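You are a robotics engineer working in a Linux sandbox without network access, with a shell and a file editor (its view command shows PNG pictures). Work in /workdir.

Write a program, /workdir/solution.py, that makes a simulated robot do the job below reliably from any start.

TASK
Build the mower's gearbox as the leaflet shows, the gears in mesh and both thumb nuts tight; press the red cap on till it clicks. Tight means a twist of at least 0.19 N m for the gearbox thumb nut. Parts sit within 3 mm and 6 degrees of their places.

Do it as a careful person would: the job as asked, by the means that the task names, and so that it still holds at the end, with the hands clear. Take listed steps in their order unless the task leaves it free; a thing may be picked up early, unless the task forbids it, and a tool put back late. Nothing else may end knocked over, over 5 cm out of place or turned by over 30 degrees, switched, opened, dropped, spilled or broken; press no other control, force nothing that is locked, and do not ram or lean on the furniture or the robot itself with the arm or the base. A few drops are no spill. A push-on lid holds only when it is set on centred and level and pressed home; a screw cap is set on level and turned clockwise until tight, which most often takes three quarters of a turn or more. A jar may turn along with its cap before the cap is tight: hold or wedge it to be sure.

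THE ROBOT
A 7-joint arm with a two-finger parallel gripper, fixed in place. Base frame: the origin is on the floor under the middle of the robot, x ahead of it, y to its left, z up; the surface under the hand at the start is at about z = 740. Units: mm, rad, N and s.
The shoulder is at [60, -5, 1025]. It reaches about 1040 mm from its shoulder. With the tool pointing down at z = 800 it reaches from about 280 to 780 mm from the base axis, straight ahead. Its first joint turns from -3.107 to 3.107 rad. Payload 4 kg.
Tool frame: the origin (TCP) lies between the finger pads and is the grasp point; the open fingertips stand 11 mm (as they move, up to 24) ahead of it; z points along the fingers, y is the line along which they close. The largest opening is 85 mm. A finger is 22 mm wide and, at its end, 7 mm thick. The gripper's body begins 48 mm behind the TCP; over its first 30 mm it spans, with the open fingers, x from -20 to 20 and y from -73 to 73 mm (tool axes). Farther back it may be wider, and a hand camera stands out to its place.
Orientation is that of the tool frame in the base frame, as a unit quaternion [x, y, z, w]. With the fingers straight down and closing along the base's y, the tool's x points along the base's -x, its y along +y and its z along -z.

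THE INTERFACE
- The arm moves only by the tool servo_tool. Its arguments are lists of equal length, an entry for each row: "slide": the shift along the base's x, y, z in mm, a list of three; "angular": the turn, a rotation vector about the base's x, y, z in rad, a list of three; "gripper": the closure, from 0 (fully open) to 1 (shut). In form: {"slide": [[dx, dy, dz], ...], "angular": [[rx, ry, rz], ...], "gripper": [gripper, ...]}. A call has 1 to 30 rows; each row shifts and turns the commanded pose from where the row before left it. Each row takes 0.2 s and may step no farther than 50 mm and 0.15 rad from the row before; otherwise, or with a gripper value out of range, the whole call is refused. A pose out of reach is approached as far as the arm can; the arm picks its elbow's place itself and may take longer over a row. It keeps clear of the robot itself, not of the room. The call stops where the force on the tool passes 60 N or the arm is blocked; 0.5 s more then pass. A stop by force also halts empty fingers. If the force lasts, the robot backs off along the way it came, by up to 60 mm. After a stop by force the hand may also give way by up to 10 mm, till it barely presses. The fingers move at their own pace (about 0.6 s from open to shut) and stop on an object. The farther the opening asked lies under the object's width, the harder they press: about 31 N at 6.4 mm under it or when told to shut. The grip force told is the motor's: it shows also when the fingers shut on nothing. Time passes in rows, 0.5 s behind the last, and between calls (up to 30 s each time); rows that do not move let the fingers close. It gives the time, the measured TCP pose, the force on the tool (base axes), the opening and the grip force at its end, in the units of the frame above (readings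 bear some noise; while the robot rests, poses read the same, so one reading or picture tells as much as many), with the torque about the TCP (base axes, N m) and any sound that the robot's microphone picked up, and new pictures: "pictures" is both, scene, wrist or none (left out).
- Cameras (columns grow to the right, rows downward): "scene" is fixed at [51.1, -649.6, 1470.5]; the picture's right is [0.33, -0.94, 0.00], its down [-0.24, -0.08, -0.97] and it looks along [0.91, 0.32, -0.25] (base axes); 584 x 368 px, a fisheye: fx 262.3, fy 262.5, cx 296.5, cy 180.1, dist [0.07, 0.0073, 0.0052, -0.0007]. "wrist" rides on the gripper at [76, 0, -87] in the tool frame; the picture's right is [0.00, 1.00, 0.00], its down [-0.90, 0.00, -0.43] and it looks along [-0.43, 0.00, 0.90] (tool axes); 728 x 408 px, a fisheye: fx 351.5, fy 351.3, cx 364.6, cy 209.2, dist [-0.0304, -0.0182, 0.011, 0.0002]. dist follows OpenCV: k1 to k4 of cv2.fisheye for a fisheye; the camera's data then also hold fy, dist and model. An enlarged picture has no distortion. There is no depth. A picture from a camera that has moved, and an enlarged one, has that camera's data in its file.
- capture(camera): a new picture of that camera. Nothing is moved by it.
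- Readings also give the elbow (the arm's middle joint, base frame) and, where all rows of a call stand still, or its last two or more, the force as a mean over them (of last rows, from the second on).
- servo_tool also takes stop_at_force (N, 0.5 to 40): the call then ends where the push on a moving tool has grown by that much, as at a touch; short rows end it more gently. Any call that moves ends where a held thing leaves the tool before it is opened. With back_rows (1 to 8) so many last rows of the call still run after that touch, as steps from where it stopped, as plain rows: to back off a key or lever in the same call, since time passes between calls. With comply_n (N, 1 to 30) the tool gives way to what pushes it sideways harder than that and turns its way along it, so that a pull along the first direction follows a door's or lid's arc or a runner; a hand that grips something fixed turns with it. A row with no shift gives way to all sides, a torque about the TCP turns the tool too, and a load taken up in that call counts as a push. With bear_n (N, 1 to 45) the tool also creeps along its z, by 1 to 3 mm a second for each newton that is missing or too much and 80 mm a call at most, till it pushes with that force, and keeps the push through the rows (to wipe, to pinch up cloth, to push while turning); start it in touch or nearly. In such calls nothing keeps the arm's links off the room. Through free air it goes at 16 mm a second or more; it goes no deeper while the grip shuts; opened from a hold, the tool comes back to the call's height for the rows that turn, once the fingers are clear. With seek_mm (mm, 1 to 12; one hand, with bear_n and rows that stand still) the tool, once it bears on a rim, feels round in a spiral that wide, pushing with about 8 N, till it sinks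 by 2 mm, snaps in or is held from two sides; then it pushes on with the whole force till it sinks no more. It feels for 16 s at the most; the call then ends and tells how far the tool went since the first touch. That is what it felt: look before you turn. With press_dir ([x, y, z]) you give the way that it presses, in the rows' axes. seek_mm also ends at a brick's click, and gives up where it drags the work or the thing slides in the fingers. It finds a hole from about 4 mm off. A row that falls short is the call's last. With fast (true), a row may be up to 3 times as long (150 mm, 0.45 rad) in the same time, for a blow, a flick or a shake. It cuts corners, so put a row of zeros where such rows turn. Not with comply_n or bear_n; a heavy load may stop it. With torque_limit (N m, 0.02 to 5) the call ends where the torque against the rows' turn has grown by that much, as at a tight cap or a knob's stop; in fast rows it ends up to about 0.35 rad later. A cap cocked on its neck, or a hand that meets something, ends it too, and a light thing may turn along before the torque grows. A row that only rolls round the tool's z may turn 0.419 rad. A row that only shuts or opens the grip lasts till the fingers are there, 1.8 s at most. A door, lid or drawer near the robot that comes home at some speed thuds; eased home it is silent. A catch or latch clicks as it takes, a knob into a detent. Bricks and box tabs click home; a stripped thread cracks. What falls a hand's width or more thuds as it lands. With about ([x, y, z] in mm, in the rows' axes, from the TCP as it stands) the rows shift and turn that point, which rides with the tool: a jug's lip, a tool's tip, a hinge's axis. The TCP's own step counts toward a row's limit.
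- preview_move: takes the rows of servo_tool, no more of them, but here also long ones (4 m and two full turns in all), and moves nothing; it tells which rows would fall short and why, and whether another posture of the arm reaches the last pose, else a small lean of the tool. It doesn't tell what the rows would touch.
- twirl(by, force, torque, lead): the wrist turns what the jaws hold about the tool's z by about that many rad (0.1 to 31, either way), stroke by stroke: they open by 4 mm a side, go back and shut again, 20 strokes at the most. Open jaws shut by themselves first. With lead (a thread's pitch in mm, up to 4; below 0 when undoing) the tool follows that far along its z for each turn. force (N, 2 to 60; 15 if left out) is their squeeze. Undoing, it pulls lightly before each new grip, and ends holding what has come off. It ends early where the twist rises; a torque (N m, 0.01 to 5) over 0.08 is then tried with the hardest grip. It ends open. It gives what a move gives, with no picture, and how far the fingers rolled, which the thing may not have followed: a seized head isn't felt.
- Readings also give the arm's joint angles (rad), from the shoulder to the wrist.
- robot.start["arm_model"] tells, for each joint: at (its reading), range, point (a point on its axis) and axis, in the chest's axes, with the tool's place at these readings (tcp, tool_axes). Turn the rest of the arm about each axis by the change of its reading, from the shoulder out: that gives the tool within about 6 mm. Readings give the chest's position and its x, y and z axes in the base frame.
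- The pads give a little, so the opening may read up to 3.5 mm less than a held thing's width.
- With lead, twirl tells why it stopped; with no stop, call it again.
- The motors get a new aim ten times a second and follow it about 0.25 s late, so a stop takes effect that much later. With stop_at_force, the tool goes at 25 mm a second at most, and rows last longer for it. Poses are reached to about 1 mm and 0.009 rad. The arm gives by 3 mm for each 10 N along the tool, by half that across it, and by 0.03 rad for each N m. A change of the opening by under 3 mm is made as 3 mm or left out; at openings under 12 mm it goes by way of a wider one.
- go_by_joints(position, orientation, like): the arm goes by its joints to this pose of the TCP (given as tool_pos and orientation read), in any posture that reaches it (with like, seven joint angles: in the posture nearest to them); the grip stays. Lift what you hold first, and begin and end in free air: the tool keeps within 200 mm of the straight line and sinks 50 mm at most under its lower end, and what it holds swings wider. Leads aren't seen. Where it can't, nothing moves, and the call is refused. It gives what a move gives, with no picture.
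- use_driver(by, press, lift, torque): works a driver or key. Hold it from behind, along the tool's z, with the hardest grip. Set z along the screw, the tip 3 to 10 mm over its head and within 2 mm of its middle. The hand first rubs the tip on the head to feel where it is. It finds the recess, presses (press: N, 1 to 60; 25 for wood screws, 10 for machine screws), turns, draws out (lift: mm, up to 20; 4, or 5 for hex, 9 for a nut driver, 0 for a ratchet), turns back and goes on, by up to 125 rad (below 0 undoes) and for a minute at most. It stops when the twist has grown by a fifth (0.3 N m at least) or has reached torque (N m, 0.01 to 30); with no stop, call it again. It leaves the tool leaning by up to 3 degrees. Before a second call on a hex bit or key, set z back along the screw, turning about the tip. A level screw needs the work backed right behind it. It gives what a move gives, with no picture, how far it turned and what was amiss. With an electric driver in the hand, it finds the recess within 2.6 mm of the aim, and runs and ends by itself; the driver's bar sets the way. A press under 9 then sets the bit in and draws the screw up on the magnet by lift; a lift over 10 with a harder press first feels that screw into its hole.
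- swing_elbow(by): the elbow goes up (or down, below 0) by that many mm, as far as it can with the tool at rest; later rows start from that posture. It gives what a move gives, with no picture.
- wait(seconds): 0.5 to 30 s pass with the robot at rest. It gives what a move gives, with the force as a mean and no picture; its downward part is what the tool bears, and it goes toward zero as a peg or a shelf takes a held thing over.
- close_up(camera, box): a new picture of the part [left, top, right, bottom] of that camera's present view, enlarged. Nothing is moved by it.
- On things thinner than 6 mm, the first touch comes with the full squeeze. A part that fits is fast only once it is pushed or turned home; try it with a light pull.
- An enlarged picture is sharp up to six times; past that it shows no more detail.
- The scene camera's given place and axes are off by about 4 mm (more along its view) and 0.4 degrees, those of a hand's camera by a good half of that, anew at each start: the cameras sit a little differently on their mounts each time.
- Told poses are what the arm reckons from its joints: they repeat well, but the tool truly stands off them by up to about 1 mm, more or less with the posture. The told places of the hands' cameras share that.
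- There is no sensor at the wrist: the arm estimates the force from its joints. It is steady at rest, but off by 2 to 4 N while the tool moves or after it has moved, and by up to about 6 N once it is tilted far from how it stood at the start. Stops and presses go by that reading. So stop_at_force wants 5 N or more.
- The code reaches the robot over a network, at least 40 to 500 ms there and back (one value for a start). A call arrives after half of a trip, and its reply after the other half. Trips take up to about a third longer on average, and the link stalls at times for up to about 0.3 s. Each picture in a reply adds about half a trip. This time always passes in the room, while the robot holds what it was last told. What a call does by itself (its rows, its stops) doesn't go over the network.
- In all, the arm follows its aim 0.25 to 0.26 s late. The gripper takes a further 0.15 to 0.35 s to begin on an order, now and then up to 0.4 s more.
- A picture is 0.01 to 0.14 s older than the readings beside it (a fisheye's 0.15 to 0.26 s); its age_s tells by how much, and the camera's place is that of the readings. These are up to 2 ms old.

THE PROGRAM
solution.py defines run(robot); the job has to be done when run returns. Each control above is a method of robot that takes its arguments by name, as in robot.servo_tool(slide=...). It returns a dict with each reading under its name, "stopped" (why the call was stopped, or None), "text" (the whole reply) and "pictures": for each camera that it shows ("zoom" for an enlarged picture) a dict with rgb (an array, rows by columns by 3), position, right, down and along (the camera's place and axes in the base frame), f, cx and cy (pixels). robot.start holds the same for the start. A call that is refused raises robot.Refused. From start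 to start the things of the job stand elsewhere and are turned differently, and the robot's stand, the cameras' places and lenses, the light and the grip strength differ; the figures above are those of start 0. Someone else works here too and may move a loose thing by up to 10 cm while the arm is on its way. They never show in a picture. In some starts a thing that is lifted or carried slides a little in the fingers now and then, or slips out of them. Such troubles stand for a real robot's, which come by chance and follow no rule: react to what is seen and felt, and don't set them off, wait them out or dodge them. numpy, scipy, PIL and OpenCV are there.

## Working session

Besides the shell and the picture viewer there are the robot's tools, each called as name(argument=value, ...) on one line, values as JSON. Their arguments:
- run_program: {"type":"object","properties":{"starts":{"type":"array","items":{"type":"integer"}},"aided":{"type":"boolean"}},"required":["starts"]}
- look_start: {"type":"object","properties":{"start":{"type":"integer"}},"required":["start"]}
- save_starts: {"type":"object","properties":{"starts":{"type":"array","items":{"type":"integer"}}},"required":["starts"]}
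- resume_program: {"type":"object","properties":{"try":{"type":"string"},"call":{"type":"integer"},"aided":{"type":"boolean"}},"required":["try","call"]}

Start 0 reads:
time: 0.0
tool_pos: [416.7, 194.3, 1075.9]
orientation: [0.0, 1.0, 0.0, 0.0]
wrist_force: [0.0, 0.0, 0.0]
wrist_torque: [0.0, 0.0, 0.0]
grip_width: 85.3
finger_force: 0.0
joint angles: [0.063, 0.281, -0.583, 1.482, 0.155, 1.426, 2.491]
elbow: [173.0, 1.1, 1429.9]
chest position: [-0.0, -0.1, 1024.8]
chest axes: [[1.0, 0.0004, 0.0], [-0.0004, 1.0, 0.0], [0.0, 0.0, 1.0]]
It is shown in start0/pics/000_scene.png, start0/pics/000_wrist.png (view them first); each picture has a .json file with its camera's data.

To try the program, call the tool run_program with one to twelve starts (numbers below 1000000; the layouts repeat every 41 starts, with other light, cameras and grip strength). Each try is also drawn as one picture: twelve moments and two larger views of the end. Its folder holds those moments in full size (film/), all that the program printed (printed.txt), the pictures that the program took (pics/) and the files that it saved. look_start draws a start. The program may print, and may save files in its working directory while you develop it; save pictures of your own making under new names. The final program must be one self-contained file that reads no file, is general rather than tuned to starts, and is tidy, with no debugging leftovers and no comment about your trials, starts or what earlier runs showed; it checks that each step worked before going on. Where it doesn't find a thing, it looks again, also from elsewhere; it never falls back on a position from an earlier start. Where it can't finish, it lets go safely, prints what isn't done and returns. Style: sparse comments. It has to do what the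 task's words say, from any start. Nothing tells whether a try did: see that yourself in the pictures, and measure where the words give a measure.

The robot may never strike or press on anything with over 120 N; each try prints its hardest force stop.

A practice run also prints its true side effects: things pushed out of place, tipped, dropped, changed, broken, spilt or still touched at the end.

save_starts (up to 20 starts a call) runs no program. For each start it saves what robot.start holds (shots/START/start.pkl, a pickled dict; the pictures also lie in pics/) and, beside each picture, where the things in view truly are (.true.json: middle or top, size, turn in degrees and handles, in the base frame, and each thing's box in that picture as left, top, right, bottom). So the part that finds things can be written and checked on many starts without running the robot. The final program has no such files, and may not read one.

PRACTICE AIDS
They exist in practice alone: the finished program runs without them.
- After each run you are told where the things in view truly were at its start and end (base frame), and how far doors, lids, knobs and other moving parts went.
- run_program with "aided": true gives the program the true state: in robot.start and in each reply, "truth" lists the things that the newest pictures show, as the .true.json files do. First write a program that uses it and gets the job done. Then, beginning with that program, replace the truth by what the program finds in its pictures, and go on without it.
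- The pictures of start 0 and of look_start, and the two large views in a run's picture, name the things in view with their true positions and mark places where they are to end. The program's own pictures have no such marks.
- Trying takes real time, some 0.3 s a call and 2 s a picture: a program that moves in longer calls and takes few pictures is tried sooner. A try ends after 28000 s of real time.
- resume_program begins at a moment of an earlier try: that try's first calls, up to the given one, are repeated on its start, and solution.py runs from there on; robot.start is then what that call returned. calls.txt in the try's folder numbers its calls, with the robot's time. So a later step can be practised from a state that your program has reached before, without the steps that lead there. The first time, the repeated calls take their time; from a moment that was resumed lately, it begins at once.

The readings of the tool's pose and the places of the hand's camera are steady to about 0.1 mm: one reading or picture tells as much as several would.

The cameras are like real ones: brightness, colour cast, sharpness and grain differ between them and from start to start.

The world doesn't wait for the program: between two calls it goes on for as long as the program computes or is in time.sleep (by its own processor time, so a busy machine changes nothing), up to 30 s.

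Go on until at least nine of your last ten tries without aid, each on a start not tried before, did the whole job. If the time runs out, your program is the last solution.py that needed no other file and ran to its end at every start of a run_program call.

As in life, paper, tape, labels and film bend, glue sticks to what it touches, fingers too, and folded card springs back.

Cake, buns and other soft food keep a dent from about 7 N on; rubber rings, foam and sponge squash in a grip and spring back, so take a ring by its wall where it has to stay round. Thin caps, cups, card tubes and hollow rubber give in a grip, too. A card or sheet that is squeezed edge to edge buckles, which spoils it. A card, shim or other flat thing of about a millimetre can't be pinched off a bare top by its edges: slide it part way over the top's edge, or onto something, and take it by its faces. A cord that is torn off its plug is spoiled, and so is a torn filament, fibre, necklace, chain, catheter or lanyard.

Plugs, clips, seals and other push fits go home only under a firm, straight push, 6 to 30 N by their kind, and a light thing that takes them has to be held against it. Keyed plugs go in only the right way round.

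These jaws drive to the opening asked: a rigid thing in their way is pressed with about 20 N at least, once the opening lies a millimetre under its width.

```bash
cd /workdir; ls -laR . | head -50; cat start0/pics/*.json; nproc; free -g; python3 -c "import numpy, scipy, cv2, PIL, sys; print(sys.version, numpy.__version__, scipy.__version__, cv2.__version__, PIL.__version__)"
```

```text
.:
total 16
drwxr-xr-x  4 agent agent 4096 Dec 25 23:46 .
drwxr-xr-x 22 root  root  4096 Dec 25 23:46 ..
drwxr-xr-x  2 agent agent 4096 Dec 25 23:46 pics
drwxr-xr-x  3 agent agent 4096 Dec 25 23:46 start0

./pics:
total 8
drwxr-xr-x 2 agent agent 4096 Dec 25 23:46 .
drwxr-xr-x 4 agent agent 4096 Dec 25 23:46 ..

./start0:
total 12
drwxr-xr-x 3 agent agent 4096 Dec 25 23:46 .
drwxr-xr-x 4 agent agent 4096 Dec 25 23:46 ..
drwxr-xr-x 2 agent agent 4096 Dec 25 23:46 pics

./start0/pics:
total 676
drwxr-xr-x 2 agent agent   4096 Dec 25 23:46 .
drwxr-xr-x 3 agent agent   4096 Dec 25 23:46 ..
-rw-r--r-- 1 agent agent    269 Jan  1  1970 000_scene.json
-rw-r--r-- 1 agent agent 238317 Jan  1  1970 000_scene.png
-rw-r--r-- 1 agent agent    268 Jan  1  1970 000_wrist.json
-rw-r--r-- 1 agent agent 433795 Jan  1  1970 000_wrist.png
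{"position": [51.1, -649.6, 1470.5], "right": [0.3319, -0.9433, 0.0], "down": [-0.2371, -0.0834, -0.9679], "along": [0.913, 0.3213, -0.2513], "f": 262.3, "cx": 296.5, "cy": 180.1, "fy": 262.5, "dist": [0.07, 0.0073, 0.0052, -0.0007], "model": "fisheye", "age_s": 0.238}{"position": [340.1, 194.2, 1164.2], "right": [0.001, 1.0, 0.0003], "down": [0.9031, -0.001, 0.4294], "along": [0.4294, -0.0002, -0.9031], "f": 351.5, "cx": 364.6, "cy": 209.2, "fy": 351.3, "dist": [-0.0304, -0.0182, 0.011, 0.0002], "model": "fisheye", "age_s": 0.201}2
               total        used        free      shared  buff/cache   available
Mem:               3           0           3           0           0           3
Swap:              0           0           0
3.13.15 (main, Aug  5 2026, 12:25:43) [GCC 15.3.0] 2.3.5 1.16.1 4.12.0 12.3.0
```

View /workdir/start0/pics/000_scene.png

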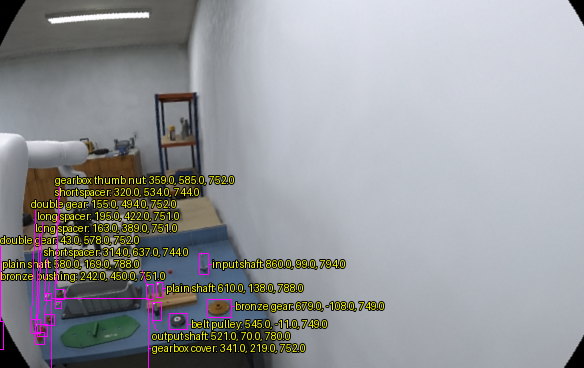

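View /workdir/start0/pics/000_wrist.png

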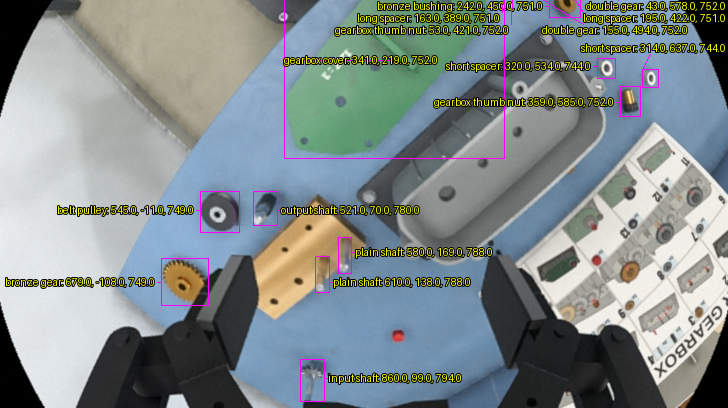

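save_starts(starts=[0,1,2,3,4,5,6,7,8,9,10,11,12,13,14,15,16,17,18,19])

```text
shots/0: start.pkl, pics/000_scene.true.json, pics/000_wrist.true.json
shots/1: start.pkl, pics/000_scene.true.json, pics/000_wrist.true.json
shots/2: start.pkl, pics/000_scene.true.json, pics/000_wrist.true.json
shots/3: start.pkl, pics/000_scene.true.json, pics/000_wrist.true.json
shots/4: start.pkl, pics/000_scene.true.json, pics/000_wrist.true.json
shots/5: start.pkl, pics/000_scene.true.json, pics/000_wrist.true.json
shots/6: start.pkl, pics/000_scene.true.json, pics/000_wrist.true.json
shots/7: start.pkl, pics/000_scene.true.json, pics/000_wrist.true.json
shots/8: start.pkl, pics/000_scene.true.json, pics/000_wrist.true.json
shots/9: start.pkl, pics/000_scene.true.json, pics/000_wrist.true.json
shots/10: start.pkl, pics/000_scene.true.json, pics/000_wrist.true.json
shots/11: start.pkl, pics/000_scene.true.json, pics/000_wrist.true.json
shots/12: start.pkl, pics/000_scene.true.json, pics/000_wrist.true.json
shots/13: start.pkl, pics/000_scene.true.json, pics/000_wrist.true.json
shots/14: start.pkl, pics/000_scene.true.json, pics/000_wrist.true.json
shots/15: start.pkl, pics/000_scene.true.json, pics/000_wrist.true.json
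shots/16: start.pkl, pics/000_scene.true.json, pics/000_wrist.true.json
shots/17: start.pkl, pics/000_scene.true.json, pics/000_wrist.true.json
shots/18: start.pkl, pics/000_scene.true.json, pics/000_wrist.true.json
shots/19: start.pkl, pics/000_scene.true.json, pics/000_wrist.true.json
```

look_start(start=1)

```text
time: 0.0
tool_pos: [490.7, -137.2, 1057.4]
orientation: [0.001, 1.0, 0.0, 0.0]
wrist_force: [0.0, 0.0, 0.0]
wrist_torque: [0.0, 0.0, 0.0]
grip_width: 85.3
finger_force: 0.1
joint angles: [0.222, 0.407, 0.813, 1.417, -0.295, 1.442, -2.553]
elbow: [228.0, 29.9, 1408.9]
chest position: [0.0, 0.0, 1024.8]
chest axes: [[1.0, 0.0, 0.0], [0.0, 1.0, 0.0], [0.0, 0.0, 1.0]]
pictures: runs/002_start1/pics/000_scene.png, runs/002_start1/pics/000_wrist.png
```

```bash
cd /workdir; ls -R shots/0 runs; python3 -c "
import json,pickle
for c in ['scene','wrist']:
    d=json.load(open(f'shots/0/pics/000_{c}.true.json'))
    print(type(d))
    for t in (d if isinstance(d,list) else d.items()): print(t)
s=pickle.load(open('shots/0/start.pkl','rb'))
for k,v in s.items():
    if k!='pictures': print(k,v)
for k,v in s['pictures'].items():
    print(k,{a:(b if a!='rgb' else b.shape) for a,b in v.items()})
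"
```

```text
runs:
002_start1

runs/002_start1:
pics

runs/002_start1/pics:
000_scene.json
000_scene.png
000_wrist.json
000_wrist.png

shots/0:
pics
start.pkl

shots/0/pics:
000_scene.json
000_scene.png
000_scene.true.json
000_wrist.json
000_wrist.png
000_wrist.true.json
<class 'dict'>
('time_s', 0.0)
('things', [{'name': 'bronze bushing', 'centre': [242.0, 450.0, 751.0], 'size': [28.0, 27.0, 22.0], 'yaw': 150.0, 'tilt': 0, 'foot_top_z': [740.0, 762.0], 'box': [44, 314, 54, 325]}, {'name': 'plain shaft', 'centre': [580.0, 169.0, 788.0], 'size': [12.0, 12.0, 80.0], 'yaw': -46.0, 'tilt': 0, 'foot_top_z': [748.0, 828.0], 'box': [146, 284, 153, 299]}, {'name': 'plain shaft', 'centre': [610.0, 138.0, 788.0], 'size': [12.0, 12.0, 80.0], 'yaw': -46.0, 'tilt': 0, 'foot_top_z': [748.0, 828.0], 'box': [156, 282, 162, 297]}, {'name': 'short spacer', 'centre': [314.0, 637.0, 744.0], 'size': [22.0, 21.0, 9.0], 'yaw': -134.0, 'tilt': 0, 'foot_top_z': [740.0, 749.0], 'box': [44, 293, 51, 300]}, {'name': 'double gear', 'centre': [43.0, 578.0, 752.0], 'size': [89.0, 89.0, 24.0], 'yaw': 53.0, 'tilt': 0, 'foot_top_z': [740.0, 764.0], 'box': [-17, 321, 3, 349]}, {'name': 'long spacer', 'centre': [163.0, 389.0, 751.0], 'size': [22.0, 21.0, 22.0], 'yaw': -148.0, 'tilt': 0, 'foot_top_z': [740.0, 762.0], 'box': [35, 332, 44, 344]}, {'name': 'long spacer', 'centre': [195.0, 422.0, 751.0], 'size': [22.0, 21.0, 22.0], 'yaw': 145.0, 'tilt': 0, 'foot_top_z': [740.0, 762.0], 'box': [37, 324, 47, 336]}, {'name': 'double gear', 'centre': [155.0, 494.0, 752.0], 'size': [89.0, 89.0, 24.0], 'yaw': -129.0, 'tilt': 0, 'foot_top_z': [740.0, 764.0], 'box': [31, 319, 40, 333]}, {'name': 'short spacer', 'centre': [320.0, 534.0, 744.0], 'size': [22.0, 21.0, 9.0], 'yaw': 179.0, 'tilt': 0, 'foot_top_z': [740.0,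 749.0], 'box': [55, 301, 61, 308]}, {'name': 'input shaft', 'centre': [860.0, 99.0, 794.0], 'size': [41.0, 41.0, 108.0], 'yaw': -156.0, 'tilt': 0, 'foot_top_z': [740.0, 848.0], 'box': [199, 253, 208, 274]}, {'name': 'output shaft', 'centre': [521.0, 70.0, 780.0], 'size': [21.0, 21.0, 80.0], 'yaw': -118.0, 'tilt': 0, 'foot_top_z': [740.0, 820.0], 'box': [152, 302, 161, 320]}, {'name': 'bronze gear', 'centre': [679.0, -108.0, 749.0], 'size': [89.0, 89.0, 19.0], 'yaw': -143.0, 'tilt': 0, 'foot_top_z': [740.0, 759.0], 'box': [207, 299, 231, 317]}, {'name': 'gearbox cover', 'centre': [341.0, 219.0, 752.0], 'size': [320.0, 142.0, 24.0], 'yaw': -43.0, 'tilt': 0, 'foot_top_z': [740.0, 764.0], 'box': [51, 298, 148, 368]}, {'name': 'belt pulley', 'centre': [545.0, -11.0, 749.0], 'size': [56.0, 55.0, 18.0], 'yaw': 128.0, 'tilt': 0, 'foot_top_z': [740.0, 758.0], 'box': [169, 313, 187, 329]}, {'name': 'gearbox thumb nut', 'centre': [359.0, 585.0, 752.0], 'size': [26.0, 26.0, 32.0], 'yaw': -160.0, 'tilt': 79, 'foot_top_z': [736.0, 768.0], 'box': [55, 289, 64, 299]}, {'name': 'gearbox thumb nut', 'centre': [53.0, 421.0, 752.0], 'size': [26.0, 26.0, 32.0], 'yaw': 44.0, 'tilt': 79, 'foot_top_z': [736.0, 768.0]}])
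<class 'dict'>
('time_s', 0.0)
('things', [{'name': 'bronze bushing', 'centre': [242.0, 450.0, 751.0], 'size': [28.0, 27.0, 22.0], 'yaw': 150.0, 'tilt': 0, 'foot_top_z': [740.0, 762.0], 'box': [549, -12, 580, 17]}, {'name': 'plain shaft', 'centre': [580.0, 169.0, 788.0], 'size': [12.0, 12.0, 80.0], 'yaw': -46.0, 'tilt': 0, 'foot_top_z': [748.0, 828.0], 'box': [338, 237, 351, 273]}, {'name': 'plain shaft', 'centre': [610.0, 138.0, 788.0], 'size': [12.0, 12.0, 80.0], 'yaw': -46.0, 'tilt': 0, 'foot_top_z': [748.0, 828.0], 'box': [315, 256, 329, 292]}, {'name': 'short spacer', 'centre': [314.0, 637.0, 744.0], 'size': [22.0, 21.0, 9.0], 'yaw': -134.0, 'tilt': 0, 'foot_top_z': [740.0, 749.0], 'box': [642, 69, 658, 87]}, {'name': 'double gear', 'centre': [43.0, 578.0, 752.0], 'size': [89.0, 89.0, 24.0], 'yaw': 53.0, 'tilt': 0, 'foot_top_z': [740.0, 764.0], 'box': [574, -129, 663, -41]}, {'name': 'long spacer', 'centre': [163.0, 389.0, 751.0], 'size': [22.0, 21.0, 22.0], 'yaw': -148.0, 'tilt': 0, 'foot_top_z': [740.0, 762.0], 'box': [506, -74, 538, -47]}, {'name': 'long spacer', 'centre': [195.0, 422.0, 751.0], 'size': [22.0, 21.0, 22.0], 'yaw': 145.0, 'tilt': 0, 'foot_top_z': [740.0, 762.0], 'box': [529, -48, 561, -21]}, {'name': 'double gear', 'centre': [155.0, 494.0, 752.0], 'size': [89.0, 89.0, 24.0], 'yaw': -129.0, 'tilt': 0, 'foot_top_z': [740.0, 764.0], 'box': [542, -85, 625, -1]}, {'name': 'short spacer', 'centre': [320.0, 534.0, 744.0], 'size': [22.0, 21.0, 9.0], 'yaw': 179.0, 'tilt': 0, 'foot_top_z': [740.0, 749.0], 'box': [597, 58, 615, 78]}, {'name': 'input shaft', 'centre': [860.0, 99.0, 794.0], 'size': [41.0, 41.0, 108.0], 'yaw': -156.0, 'tilt': 0, 'foot_top_z': [740.0, 848.0], 'box': [300, 359, 324, 401]}, {'name': 'output shaft', 'centre': [521.0, 70.0, 780.0], 'size':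 [21.0, 21.0, 80.0], 'yaw': -118.0, 'tilt': 0, 'foot_top_z': [740.0, 820.0], 'box': [253, 191, 277, 225]}, {'name': 'bronze gear', 'centre': [679.0, -108.0, 749.0], 'size': [89.0, 89.0, 19.0], 'yaw': -143.0, 'tilt': 0, 'foot_top_z': [740.0, 759.0], 'box': [161, 258, 208, 305]}, {'name': 'gearbox cover', 'centre': [341.0, 219.0, 752.0], 'size': [320.0, 142.0, 24.0], 'yaw': -43.0, 'tilt': 0, 'foot_top_z': [740.0, 764.0], 'box': [284, -41, 504, 158]}, {'name': 'belt pulley', 'centre': [545.0, -11.0, 749.0], 'size': [56.0, 55.0, 18.0], 'yaw': 128.0, 'tilt': 0, 'foot_top_z': [740.0, 758.0], 'box': [200, 191, 239, 232]}, {'name': 'gearbox thumb nut', 'centre': [359.0, 585.0, 752.0], 'size': [26.0, 26.0, 32.0], 'yaw': -160.0, 'tilt': 79, 'foot_top_z': [736.0, 768.0], 'box': [620, 86, 640, 116]}, {'name': 'gearbox thumb nut', 'centre': [53.0, 421.0, 752.0], 'size': [26.0, 26.0, 32.0], 'yaw': 44.0, 'tilt': 79, 'foot_top_z': [736.0, 768.0], 'box': [515, -137, 554, -102]}])
stopped None
text time: 0.0
tool_pos: [416.7, 194.3, 1075.9]
orientation: [0.0, 1.0, 0.0, 0.0]
wrist_force: [0.0, 0.0, 0.0]
wrist_torque: [0.0, 0.0, 0.0]
grip_width: 85.3
finger_force: 0.0
joint angles: [0.063, 0.281, -0.583, 1.482, 0.155, 1.426, 2.491]
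elbow: [173.0, 1.1, 1429.9]
chest position: [-0.0, -0.1, 1024.8]
chest axes: [[1.0, 0.0004, 0.0], [-0.0004, 1.0, 0.0], [0.0, 0.0, 1.0]]
time 0.0
tool_pos [416.7, 194.3, 1075.9]
orientation [0.0, 1.0, 0.0, 0.0]
wrist_force [0.0, 0.0, 0.0]
wrist_torque [0.0, 0.0, 0.0]
grip_width 85.3
finger_force 0.0
joint angles [0.063, 0.281, -0.583, 1.482, 0.155, 1.426, 2.491]
elbow [173.0, 1.1, 1429.9]
chest position [-0.0, -0.1, 1024.8]
chest axes [[1.0, 0.0004, 0.0], [-0.0004, 1.0, 0.0], [0.0, 0.0, 1.0]]
arm_model {'at': [0.06266, 0.2803, -0.58381, 1.48248, 0.15533, 1.42524, 2.49058], 'range': [[-3.05433, 3.05433], [-2.19911, 2.19911], [-3.05433, 3.05433], [0.03491, 2.53073], [-3.05433, 3.05433], [-2.04204, 2.04204], [-3.05433, 3.05433]], 'point': [[60.0, 0.0, -128.4], [60.3, -5.4, 0.0], [118.8, -8.1, 202.2], [173.2, 0.6, 405.3], [333.5, 130.7, 376.0], [416.8, 194.3, 360.7], [416.8, 194.4, 193.2]], 'axis': [[0.0, 0.0, 1.0], [-0.0625, 0.998, 0.0], [-0.2761, -0.0173, -0.961], [-0.5808, 0.7996, 0.1525], [-0.7872, -0.5994, 0.1451], [-0.6059, 0.7955, -0.0007], [-0.0004, 0.0005, 1.0]], 'slides': [False, False, False, False, False, False, False], 'tcp': [416.8, 194.3, 51.2], 'tool_axes': [[-1.0, 0.0, -0.0004], [0.0, 1.0, -0.0005], [0.0004, -0.0005, -1.0]]}
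scene {'position': array([  51.1, -649.6, 1470.5]), 'right': array([ 0.3319, -0.9433,  0.    ]), 'down': array([-0.2371, -0.0834, -0.9679]), 'along': array([ 0.913 ,  0.3213, -0.2513]), 'f': 262.3, 'cx': 296.5, 'cy': 180.1, 'fy': 262.5, 'dist': array([ 0.07  ,  0.0073,  0.0052, -0.0007]), 'model': 'fisheye', 'age_s': 0.238, 'rgb': (368, 584, 3)}
wrist {'position': array([ 340.1,  194.2, 1164.2]), 'right': array([1.e-03, 1.e+00, 3.e-04]), 'down': array([ 0.9031, -0.001 ,  0.4294]), 'along': array([ 4.294e-01, -2.000e-04, -9.031e-01]), 'f': 351.5, 'cx': 364.6, 'cy': 209.2, 'fy': 351.3, 'dist': array([-0.0304, -0.0182,  0.011 ,  0.0002]), 'model': 'fisheye', 'age_s': 0.201, 'rgb': (408, 728, 3)}
```

View /workdir/runs/002_start1/pics/000_wrist.png

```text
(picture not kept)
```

View /workdir/runs/002_start1/pics/000_scene.png

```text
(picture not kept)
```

```bash
cd /workdir; mkdir -p dev; python3 -c "
import cv2,numpy as np,pickle
for cam in ['wrist','scene']:
  for b in range(0,20,6):
    ims=[]
    for s in range(b,min(b+6,20)):
        st=pickle.load(open(f'shots/{s}/start.pkl','rb'))
        im=st['pictures'][cam]['rgb'][:,:,::-1].copy()
        cv2.putText(im,str(s),(10,30),0,1,(0,0,255),2)
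        ims.append(im)
    while len(ims)<6: ims.append(ims[0]*0)
    cv2.imwrite(f'dev/m_{cam}_{b}.png',np.vstack([np.hstack(ims[i:i+2]) for i in (0,2,4)]))
for s in range(20):
    st=pickle.load(open(f'shots/{s}/start.pkl','rb'))
    print(s,st['tool_pos'],st['orientation'],st['joint angles'],st['pictures']['wrist']['rgb'].shape,st['pictures']['wrist']['f'],st['pictures']['scene']['position'],st['arm_model']['point'][1], st['chest position'])
"
```

```text
0 [416.7, 194.3, 1075.9] [0.0, 1.0, 0.0, 0.0] [0.063, 0.281, -0.583, 1.482, 0.155, 1.426, 2.491] (408, 728, 3) 351.5 [  51.1 -649.6 1470.5] [60.3, -5.4, 0.0] [-0.0, -0.1, 1024.8]
1 [490.7, -137.2, 1057.4] [0.001, 1.0, 0.0, 0.0] [0.222, 0.407, 0.813, 1.417, -0.295, 1.442, -2.553] (408, 728, 3) 351.5 [  50.5 -500.  1469.6] [61.2, -5.2, 0.0] [0.0, 0.0, 1024.8]
2 [191.0, 418.3, 1056.0] [-0.001, 1.0, 0.0, 0.0] [1.253, 0.314, -0.014, 1.447, 0.005, 1.381, 1.874] (408, 728, 3) 351.5 [ 399.8  649.4 1309.7] [65.1, -1.7, 0.0] [-0.0, -0.1, 1024.7]
3 [460.3, 0.7, 1053.8] [0.002, 1.0, 0.0, 0.0] [-0.843, 0.771, -1.674, 1.548, 0.77, 1.66, 2.351] (408, 728, 3) 351.5 [  50.4  500.6 1469.7] [56.0, -3.6, 0.0] [-0.1, -0.1, 1024.8]
4 [443.2, -226.5, 1064.0] [0.001, 1.0, 0.0, 0.0] [-0.108, 0.354, 0.625, 1.421, -0.206, 1.433, -2.41] (408, 728, 3) 351.5 [ 220.8  649.6 1469.9] [59.4, -5.3, 0.0] [-0.0, 0.1, 1024.9]
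5 [239.8, -289.7, 1109.4] [0.001, 1.0, 0.0, 0.0] [-1.019, 0.066, 0.0, 1.587, 0.0, 1.491, -2.122] (408, 728, 3) 351.5 [ 400.6 -499.6 1469.7] [55.4, -2.8, 0.0] [-0.2, -0.0, 1024.8]
6 [458.9, -195.4, 1076.5] [0.0, 1.0, 0.0, 0.0] [0.072, 0.372, 0.794, 1.395, -0.264, 1.482, -2.429] (408, 728, 3) 351.5 [ 400.7  499.3 1470.1] [60.4, -5.4, 0.0] [0.1, -0.1, 1024.9]
7 [318.0, 332.2, 1060.0] [0.0, 1.0, 0.0, 0.0] [0.908, 0.269, 0.0, 1.496, 0.0, 1.377, 2.234] (408, 728, 3) 351.5 [  50.5  650.  1309.6] [64.2, -3.3, 0.0] [0.0, -0.0, 1024.8]
8 [368.8, -269.3, 1106.3] [0.0, 1.0, 0.0, 0.001] [-0.579, 0.227, 0.187, 1.407, -0.044, 1.51, -2.377] (408, 728, 3) 351.5 [ 400.9  649.2 1470.2] [57.1, -4.5, 0.0] [0.2, 0.2, 1024.7]
9 [447.4, 105.4, 1085.1] [0.0, 1.0, 0.0, 0.0] [-0.517, 0.431, -1.189, 1.463, 0.398, 1.515, 2.482] (408, 728, 3) 351.5 [  50.1  499.6 1309.6] [57.3, -4.7, 0.0] [0.0, 0.0, 1024.8]
10 [423.3, -78.0, 1106.5] [0.0, 1.0, 0.0, 0.0] [0.26, 0.141, 0.564, 1.527, -0.077, 1.494, -2.836] (408, 728, 3) 351.5 [ 221.1  497.9 1467.8] [61.4, -5.2, 0.0] [-0.0, 0.0, 1024.7]
11 [281.2, 394.0, 1032.8] [-0.001, 1.0, 0.001, 0.002] [1.03, 0.356, -0.04, 1.463, 0.016, 1.319, 2.072] (408, 728, 3) 351.5 [ 221.  -499.4 1470.4] [64.6, -2.8, 0.0] [-0.0, -0.0, 1024.8]
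12 [47.1, -430.9, 1087.8] [0.0, 1.0, -0.001, 0.0] [-1.339, 0.288, 0.37, 1.396, -0.103, 1.475, -1.436] (408, 728, 3) 351.5 [  49.6 -649.7 1469.6] [54.8, -1.2, 0.0] [0.1, 0.1, 1024.7]
13 [382.0, 259.1, 1124.6] [0.0, 1.0, 0.0, -0.001] [0.663, 0.239, -0.014, 1.332, 0.002, 1.573, 2.464] (408, 728, 3) 351.5 [ 221.   649.7 1310.1] [63.3, -4.2, 0.0] [-0.1, -0.0, 1024.9]
14 [252.1, -384.5, 1078.0] [0.0, 1.0, 0.0, 0.0] [-1.098, 0.284, 0.017, 1.417, -0.005, 1.44, -2.025] (408, 728, 3) 351.5 [  50.4 -650.  1309.6] [55.2, -2.4, 0.0] [-0.0, 0.1, 1024.8]
15 [442.7, -315.6, 1040.3] [0.0, 1.0, 0.0, 0.0] [-0.487, 0.464, 0.337, 1.29, -0.15, 1.414, -2.327] (408, 728, 3) 351.5 [  50.8 -649.1 1310.2] [57.5, -4.7, 0.0] [0.0, -0.1, 1025.0]
16 [295.5, -305.3, 1063.4] [0.0, 1.0, 0.0, 0.0] [-0.909, 0.187, 0.01, 1.593, -0.002, 1.361, -2.222] (408, 728, 3) 351.5 [ 220.   649.1 1469.9] [55.8, -3.3, 0.0] [0.1, -0.1, 1024.6]
17 [105.3, 447.5, 1060.4] [0.0, 1.0, 0.0, 0.0] [1.534, 0.337, 0.098, 1.401, -0.031, 1.405, 1.705] (408, 728, 3) 351.5 [ 400.3  649.6 1309.7] [65.4, -0.2, 0.0] [-0.1, 0.1, 1024.8]
18 [167.1, -409.5, 1034.5] [-0.001, 1.0, 0.0, 0.0] [-1.297, 0.288, 0.03, 1.553, -0.009, 1.3, -1.813] (408, 728, 3) 351.5 [ 399.3 -499.3 1469.4] [54.8, -1.5, 0.0] [-0.1, -0.2, 1024.8]
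19 [422.6, -341.8, 1072.9] [0.0, 1.0, -0.001, 0.0] [-0.546, 0.459, 0.363, 1.194, -0.157, 1.513, -2.258] (408, 728, 3) 351.5 [ 399.5  499.5 1309.8] [57.2, -4.6, 0.0] [0.1, 0.1, 1024.7]
```

View /workdir/dev/m_wrist_0.png

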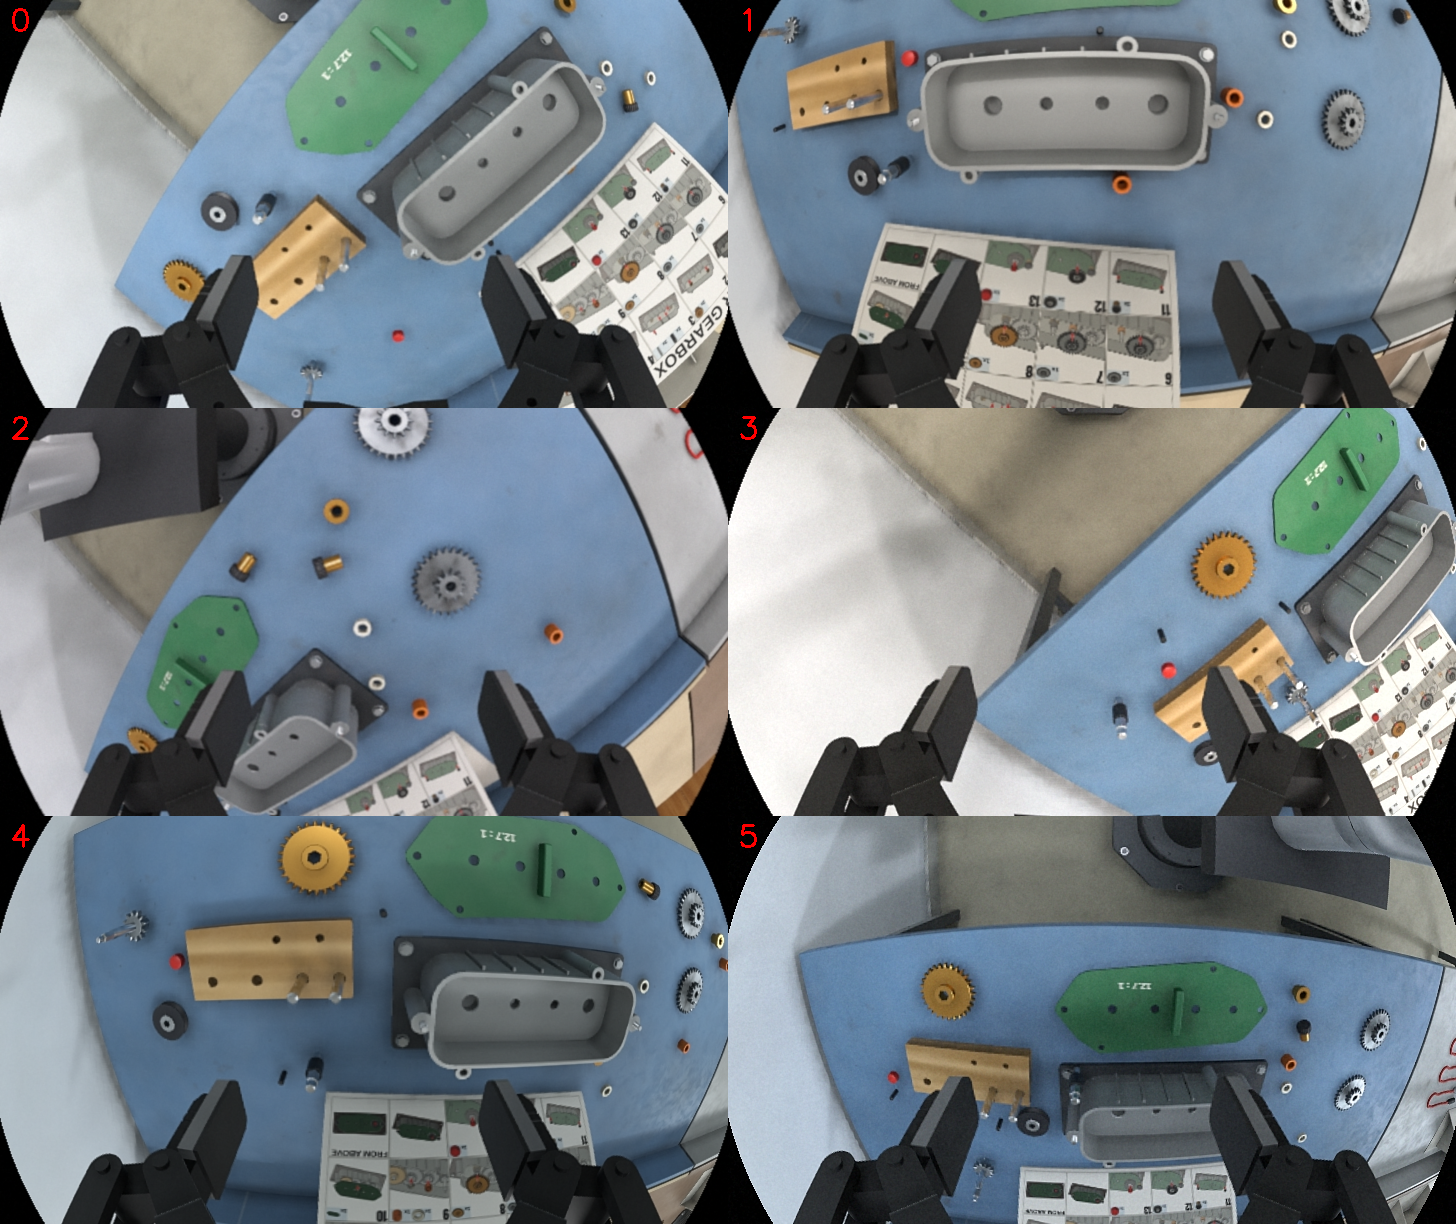

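save_starts(starts=[20,21,22,23,24,25,26,27,28,29])

```text
shots/20: start.pkl, pics/000_scene.true.json, pics/000_wrist.true.json
shots/21: start.pkl, pics/000_scene.true.json, pics/000_wrist.true.json
shots/22: start.pkl, pics/000_scene.true.json, pics/000_wrist.true.json
shots/23: start.pkl, pics/000_scene.true.json, pics/000_wrist.true.json
shots/24: start.pkl, pics/000_scene.true.json, pics/000_wrist.true.json
shots/25: start.pkl, pics/000_scene.true.json, pics/000_wrist.true.json
shots/26: start.pkl, pics/000_scene.true.json, pics/000_wrist.true.json
shots/27: start.pkl, pics/000_scene.true.json, pics/000_wrist.true.json
shots/28: start.pkl, pics/000_scene.true.json, pics/000_wrist.true.json
shots/29: start.pkl, pics/000_scene.true.json, pics/000_wrist.true.json
```

```bash
cd /workdir; python3 -c "
import json,collections
allt=collections.defaultdict(list)
for s in range(30):
    seen={}
    for c in ['scene','wrist']:
        d=json.load(open(f'shots/{s}/pics/000_{c}.true.json'))
        for t in d['things']:
            seen[(t['name'],tuple(t['centre']))]=t
    for k,t in seen.items(): allt[t['name']].append((s,t))
    print(s,dict(collections.Counter(k[0] for k in seen)))
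for n,l in allt.items():
    print(n,len(l),collections.Counter((tuple(t['size']),t['tilt'],tuple(t['foot_top_z'])) for s,t in l), set(k for s,t in l for k in t))
"
cat > solution.py <<'E'
import numpy as np
from scipy.spatial.transform import Rotation as Rot
def run(robot):
    st={'r':robot.start}
    def go(p,R,g=0):
        r=st['r']
        p0=np.array(r['tool_pos']);R0=Rot.from_quat(r['orientation'])
        d=np.array(p)-p0; w=(R*R0.inv()).as_rotvec()
        n=int(max(np.linalg.norm(d)/45,np.linalg.norm(w)/0.14))+1
        st['r']=robot.servo_tool(slide=[(d/n).tolist()]*n,angular=[(w/n).tolist()]*n,gripper=[g]*n)
        print(st['r']['text'])
    down=Rot.from_quat([0,1,0,0])
    go([560,-250,1020],Rot.from_rotvec([0,-0.55,0])*down)
    r=robot.capture(camera='wrist')
    print(r['text'])
    for box in ([180,0,550,210],[180,100,550,310],[180,190,550,400]):
        r=robot.close_up(camera='wrist',box=box)
        print(r['text'])
        print({k:(v if k!='rgb' else v.shape) for k,v in r['pictures']['zoom'].items()})
E
```

```text
0 {'bronze bushing': 1, 'plain shaft': 2, 'short spacer': 2, 'double gear': 2, 'long spacer': 2, 'input shaft': 1, 'output shaft': 1, 'bronze gear': 1, 'gearbox cover': 1, 'belt pulley': 1, 'gearbox thumb nut': 2}
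1 {'bronze bushing': 2, 'plain shaft': 2, 'dowel pin': 2, 'short spacer': 2, 'double gear': 2, 'long spacer': 2, 'input shaft': 1, 'output shaft': 1, 'bronze gear': 1, 'gearbox cover': 1}
2 {'bronze bushing': 2, 'plain shaft': 2, 'short spacer': 2, 'double gear': 2, 'long spacer': 2, 'input shaft': 1, 'output shaft': 1, 'bronze gear': 1, 'gearbox cover': 1, 'belt pulley': 1, 'gearbox thumb nut': 1}
3 {'bronze bushing': 2, 'plain shaft': 2, 'dowel pin': 2, 'short spacer': 2, 'double gear': 2, 'long spacer': 2, 'input shaft': 1, 'output shaft': 1, 'bronze gear': 1, 'gearbox cover': 1}
4 {'bronze bushing': 2, 'plain shaft': 2, 'dowel pin': 1, 'short spacer': 2, 'double gear': 2, 'long spacer': 2, 'input shaft': 1, 'output shaft': 1, 'bronze gear': 1, 'gearbox cover': 1, 'belt pulley': 1}
5 {'bronze bushing': 2, 'plain shaft': 2, 'dowel pin': 2, 'short spacer': 2, 'double gear': 2, 'long spacer': 2, 'input shaft': 1, 'output shaft': 1, 'bronze gear': 1, 'gearbox cover': 1}
6 {'bronze bushing': 2, 'plain shaft': 2, 'dowel pin': 2, 'double gear': 2, 'long spacer': 2, 'short spacer': 1, 'input shaft': 1, 'output shaft': 1, 'bronze gear': 1, 'gearbox cover': 1, 'belt pulley': 1}
7 {'bronze bushing': 2, 'plain shaft': 1, 'dowel pin': 2, 'short spacer': 2, 'double gear': 2, 'long spacer': 2, 'input shaft': 1, 'output shaft': 1, 'bronze gear': 1, 'gearbox cover': 1, 'belt pulley': 1}
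8 {'bronze bushing': 2, 'plain shaft': 2, 'dowel pin': 1, 'short spacer': 2, 'double gear': 2, 'long spacer': 2, 'input shaft': 1, 'output shaft': 1, 'bronze gear': 1, 'gearbox cover': 1, 'belt pulley': 1}
9 {'bronze bushing': 2, 'plain shaft': 2, 'dowel pin': 1, 'short spacer': 2, 'double gear': 2, 'long spacer': 2, 'input shaft': 1, 'output shaft': 1, 'bronze gear': 1, 'gearbox cover': 1, 'belt pulley': 1}
10 {'bronze bushing': 2, 'plain shaft': 2, 'dowel pin': 1, 'short spacer': 1, 'double gear': 2, 'long spacer': 1, 'input shaft': 1, 'output shaft': 1, 'bronze gear': 1, 'gearbox cover': 1, 'belt pulley': 1, 'gearbox thumb nut': 2}
11 {'bronze bushing': 2, 'plain shaft': 2, 'dowel pin': 2, 'short spacer': 2, 'double gear': 2, 'long spacer': 2, 'input shaft': 1, 'output shaft': 1, 'bronze gear': 1, 'gearbox cover': 1}
12 {'bronze bushing': 2, 'plain shaft': 2, 'dowel pin': 2, 'short spacer': 2, 'double gear': 2, 'long spacer': 2, 'input shaft': 1, 'output shaft': 1, 'bronze gear': 1, 'gearbox cover': 1}
13 {'bronze bushing': 2, 'plain shaft': 2, 'dowel pin': 1, 'short spacer': 2, 'double gear': 2, 'long spacer': 2, 'input shaft': 1, 'output shaft': 1, 'bronze gear': 1, 'gearbox cover': 1, 'belt pulley': 1}
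14 {'bronze bushing': 2, 'plain shaft': 2, 'dowel pin': 2, 'short spacer': 2, 'double gear': 2, 'long spacer': 2, 'input shaft': 1, 'output shaft': 1, 'bronze gear': 1, 'gearbox cover': 1}
15 {'bronze bushing': 2, 'plain shaft': 2, 'short spacer': 2, 'double gear': 2, 'long spacer': 2, 'input shaft': 1, 'output shaft': 1, 'bronze gear': 1, 'gearbox cover': 1, 'belt pulley': 1, 'gearbox thumb nut': 1}
16 {'bronze bushing': 2, 'plain shaft': 2, 'dowel pin': 2, 'double gear': 2, 'long spacer': 2, 'short spacer': 1, 'input shaft': 1, 'output shaft': 1, 'bronze gear': 1, 'gearbox cover': 1, 'belt pulley': 1}
17 {'bronze bushing': 2, 'plain shaft': 2, 'short spacer': 2, 'double gear': 2, 'long spacer': 2, 'input shaft': 1, 'output shaft': 1, 'bronze gear': 1, 'gearbox cover': 1, 'belt pulley': 1, 'gearbox thumb nut': 1}
18 {'bronze bushing': 2, 'plain shaft': 2, 'dowel pin': 2, 'short spacer': 2, 'double gear': 2, 'long spacer': 2, 'input shaft': 1, 'output shaft': 1, 'bronze gear': 1, 'gearbox cover': 1}
19 {'bronze bushing': 2, 'plain shaft': 2, 'dowel pin': 2, 'short spacer': 2, 'double gear': 2, 'long spacer': 2, 'input shaft': 1, 'output shaft': 1, 'bronze gear': 1, 'gearbox cover': 1}
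20 {'bronze bushing': 2, 'plain shaft': 2, 'short spacer': 2, 'double gear': 2, 'long spacer': 2, 'input shaft': 1, 'output shaft': 1, 'bronze gear': 1, 'gearbox cover': 1, 'belt pulley': 1, 'gearbox thumb nut': 1}
21 {'bronze bushing': 2, 'plain shaft': 2, 'dowel pin': 1, 'short spacer': 2, 'double gear': 2, 'long spacer': 2, 'input shaft': 1, 'output shaft': 1, 'bronze gear': 1, 'gearbox cover': 1, 'belt pulley': 1}
22 {'bronze bushing': 2, 'plain shaft': 2, 'dowel pin': 2, 'short spacer': 2, 'double gear': 2, 'long spacer': 2, 'input shaft': 1, 'output shaft': 1, 'bronze gear': 1, 'gearbox cover': 1}
23 {'bronze bushing': 2, 'plain shaft': 2, 'dowel pin': 2, 'short spacer': 2, 'double gear': 2, 'long spacer': 2, 'input shaft': 1, 'output shaft': 1, 'bronze gear': 1, 'gearbox cover': 1}
24 {'bronze bushing': 2, 'plain shaft': 2, 'dowel pin': 2, 'short spacer': 2, 'double gear': 2, 'long spacer': 2, 'input shaft': 1, 'output shaft': 1, 'bronze gear': 1, 'gearbox cover': 1}
25 {'bronze bushing': 2, 'plain shaft': 2, 'dowel pin': 1, 'short spacer': 2, 'double gear': 2, 'long spacer': 2, 'input shaft': 1, 'output shaft': 1, 'bronze gear': 1, 'gearbox cover': 1, 'belt pulley': 1}
26 {'bronze bushing': 2, 'plain shaft': 2, 'dowel pin': 2, 'double gear': 2, 'long spacer': 2, 'input shaft': 1, 'output shaft': 1, 'bronze gear': 1, 'gearbox cover': 1, 'belt pulley': 1, 'gearbox thumb nut': 1}
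27 {'bronze bushing': 2, 'plain shaft': 2, 'short spacer': 1, 'double gear': 2, 'long spacer': 2, 'input shaft': 1, 'output shaft': 1, 'bronze gear': 1, 'gearbox cover': 1, 'belt pulley': 1, 'gearbox thumb nut': 2}
28 {'bronze bushing': 2, 'plain shaft': 2, 'dowel pin': 1, 'short spacer': 2, 'double gear': 2, 'long spacer': 2, 'input shaft': 1, 'output shaft': 1, 'bronze gear': 1, 'gearbox cover': 1, 'belt pulley': 1}
29 {'bronze bushing': 2, 'plain shaft': 2, 'short spacer': 2, 'double gear': 2, 'long spacer': 2, 'input shaft': 1, 'output shaft': 1, 'bronze gear': 1, 'gearbox cover': 1, 'belt pulley': 1, 'gearbox thumb nut': 1}
bronze bushing 59 Counter({((28.0, 27.0, 22.0), 0, (740.0, 762.0)): 59}) {'box', 'name', 'tilt', 'yaw', 'size', 'foot_top_z', 'centre'}
plain shaft 59 Counter({((12.0, 12.0, 80.0), 0, (748.0, 828.0)): 59}) {'box', 'name', 'tilt', 'yaw', 'size', 'foot_top_z', 'centre'}
short spacer 54 Counter({((22.0, 21.0, 9.0), 0, (740.0, 749.0)): 54}) {'box', 'name', 'tilt', 'yaw', 'size', 'foot_top_z', 'centre'}
double gear 60 Counter({((89.0, 89.0, 24.0), 0, (740.0, 764.0)): 60}) {'box', 'name', 'tilt', 'yaw', 'size', 'foot_top_z', 'centre'}
long spacer 59 Counter({((22.0, 21.0, 22.0), 0, (740.0, 762.0)): 59}) {'box', 'name', 'tilt', 'yaw', 'size', 'foot_top_z', 'centre'}
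input shaft 30 Counter({((41.0, 41.0, 108.0), 0, (740.0, 848.0)): 23, ((41.0, 41.0, 108.0), 103, (715.0, 795.0)): 3, ((41.0, 41.0, 108.0), 0, (748.0, 856.0)): 2, ((41.0, 41.0, 108.0), 59, (721.0, 826.0)): 1, ((41.0, 41.0, 108.0), 103, (718.0, 792.0)): 1}) {'box', 'name', 'tilt', 'yaw', 'size', 'foot_top_z', 'centre'}
output shaft 30 Counter({((21.0, 21.0, 80.0), 0, (740.0, 820.0)): 28, ((21.0, 21.0, 80.0), 0, (748.0, 828.0)): 2}) {'box', 'name', 'tilt', 'yaw', 'size', 'foot_top_z', 'centre'}
bronze gear 30 Counter({((89.0, 89.0, 19.0), 0, (740.0, 759.0)): 30}) {'box', 'name', 'tilt', 'yaw', 'size', 'foot_top_z', 'centre'}
gearbox cover 30 Counter({((320.0, 142.0, 24.0), 0, (740.0, 764.0)): 30}) {'box', 'name', 'tilt', 'yaw', 'size', 'foot_top_z', 'centre'}
belt pulley 19 Counter({((56.0, 55.0, 18.0), 0, (740.0, 758.0)): 19}) {'box', 'name', 'tilt', 'yaw', 'size', 'foot_top_z', 'centre'}
gearbox thumb nut 12 Counter({((26.0, 26.0, 32.0), 79, (736.0, 768.0)): 12}) {'box', 'name', 'tilt', 'yaw', 'size', 'foot_top_z', 'centre'}
dowel pin 38 Counter({((8.0, 8.0, 28.0), 0, (740.0, 768.0)): 34, ((8.0, 8.0, 28.0), 0, (748.0, 776.0)): 3, ((8.0, 8.0, 28.0), 1, (740.0, 768.0)): 1}) {'box', 'name', 'tilt', 'yaw', 'size', 'foot_top_z', 'centre'}
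```

run_program(starts=[1], aided=true)

```text
start 1: the program ran to its end; ended at 4 s after 5 calls; force stops 0; side effects: none; picture: runs/004_start1/film.png
truly, at the start (base frame, mm): bronze bushing middle [328.0, 87.0, 751.0], turned 91.0 degrees; plain shaft middle [442.0, -405.0, 788.0], turned -90.0 degrees; dowel pin middle [459.0, -646.0, 754.0], turned 166.0 degrees; bronze bushing middle [723.0, 67.0, 751.0], turned 74.0 degrees; plain shaft middle [442.0, -448.0, 788.0], turned -90.0 degrees; dowel pin middle [390.0, -133.0, 754.0], turned 23.0 degrees; short spacer middle [374.0, 100.0, 744.0], turned -46.0 degrees; double gear middle [466.0, 212.0, 752.0], turned 51.0 degrees; long spacer middle [457.0, 22.0, 751.0], turned -138.0 degrees; long spacer middle [567.0, -106.0, 751.0], turned -140.0 degrees; double gear middle [299.0, 208.0, 752.0], turned -13.0 degrees; short spacer middle [481.0, 73.0, 744.0], turned -146.0 degrees; input shaft middle [313.0, -573.0, 794.0], turned 155.0 degrees; output shaft middle [535.0, -381.0, 780.0], turned 119.0 degrees; bronze gear middle [255.0, -446.0, 749.0], turned -95.0 degrees; gearbox cover middle [300.0, -170.0, 752.0], turned -90.0 degrees
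truly, at the end (base frame, mm): bronze bushing middle [328.0, 87.0, 751.0], turned 91.0 degrees; plain shaft middle [442.0, -405.0, 788.0], turned -90.0 degrees; bronze bushing middle [723.0, 67.0, 751.0], turned 74.0 degrees; plain shaft middle [442.0, -448.0, 788.0], turned -90.0 degrees; short spacer middle [374.0, 100.0, 744.0], turned -46.0 degrees; double gear middle [466.0, 212.0, 752.0], turned 51.0 degrees; long spacer middle [457.0, 22.0, 751.0], turned -138.0 degrees; long spacer middle [567.0, -106.0, 751.0], turned -140.0 degrees; double gear middle [299.0, 208.0, 752.0], turned -13.0 degrees; short spacer middle [481.0, 73.0, 744.0], turned -146.0 degrees; input shaft middle [313.0, -573.0, 794.0], turned 155.0 degrees; output shaft middle [535.0, -381.0, 780.0], turned 119.0 degrees; bronze gear middle [255.0, -446.0, 749.0], turned -95.0 degrees; gearbox cover middle [300.0, -170.0, 752.0], turned -90.0 degrees; belt pulley middle [554.0, -466.0, 749.0], turned -147.0 degrees; gearbox thumb nut middle [275.0, 64.0, 752.0], turned -165.0 degrees
time: 1.5
tool_pos: [560.0, -249.7, 1019.9]
orientation: [-0.001, 0.963, 0.002, 0.268]
wrist_force: [-1.1, 1.8, -0.4]
wrist_torque: [-0.2, -0.18, -0.15]
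grip_width: 85.3
finger_force: 0.0
joint angles: [-0.229, 0.363, 0.564, 1.698, -0.761, 0.846, -1.977]
elbow: [206.9, -41.0, 1417.0]
joints allow a turn about the tool's z of: [1.222, -6.283]
chest position: [0.0, 0.0, 1024.8]
chest axes: [[1.0, 0.0, 0.0], [0.0, 1.0, 0.0], [0.0, 0.0, 1.0]]
taken
1.47 times; it has an f, cx and cy of its own
{'position': array([ 449.5, -251.8, 1056. ]), 'right': array([-0.0013,  1.    ,  0.0012]), 'down': array([ 5.489e-01, -3.000e-04,  8.359e-01]), 'along': array([ 0.8359,  0.0017, -0.5489]), 'f': 518.1, 'cx': 362.8, 'cy': 569.3, 'age_s': 0.228, 'rgb': (728, 728, 3)}
1.69 times; it has an f, cx and cy of its own
{'position': array([ 449.5, -251.8, 1056. ]), 'right': array([-0.0013,  1.    ,  0.0012]), 'down': array([ 5.489e-01, -3.000e-04,  8.358e-01]), 'along': array([ 0.8358,  0.0018, -0.5489]), 'f': 592.6, 'cx': 362.8, 'cy': 372.9, 'age_s': 0.229, 'rgb': (728, 728, 3)}
1.52 times; it has an f, cx and cy of its own
{'position': array([ 449.6, -251.8, 1055.9]), 'right': array([-0.0014,  1.    ,  0.0013]), 'down': array([ 5.490e-01, -3.000e-04,  8.358e-01]), 'along': array([ 0.8358,  0.0018, -0.549 ]), 'f': 535.7, 'cx': 362.9, 'cy': 192.3, 'age_s': 0.207, 'rgb': (728, 728, 3)}
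```

```bash
cd /workdir; ls -R runs/004_start1; cat runs/004_start1/calls.txt
```

```text
runs/004_start1:
calls.txt
film
film.png
pics
printed.txt
solution.py

runs/004_start1/film:
00_0s.png
01_0s.png
02_0s.png
03_0s.png
04_0s.png
05_0s.png
06_4s.png
07_4s.png
08_4s.png
09_4s.png
10_4s.png
11_4s.png

runs/004_start1/pics:
000_scene.json
000_scene.png
000_wrist.json
000_wrist.png
002_wrist.json
002_wrist.png
003_zoom.json
003_zoom.png
004_zoom.json
004_zoom.png
005_zoom.json
005_zoom.png
1 1.5 s servo_tool
2 1.9 s capture
3 2.4 s close_up
4 2.9 s close_up
5 3.4 s close_up
```

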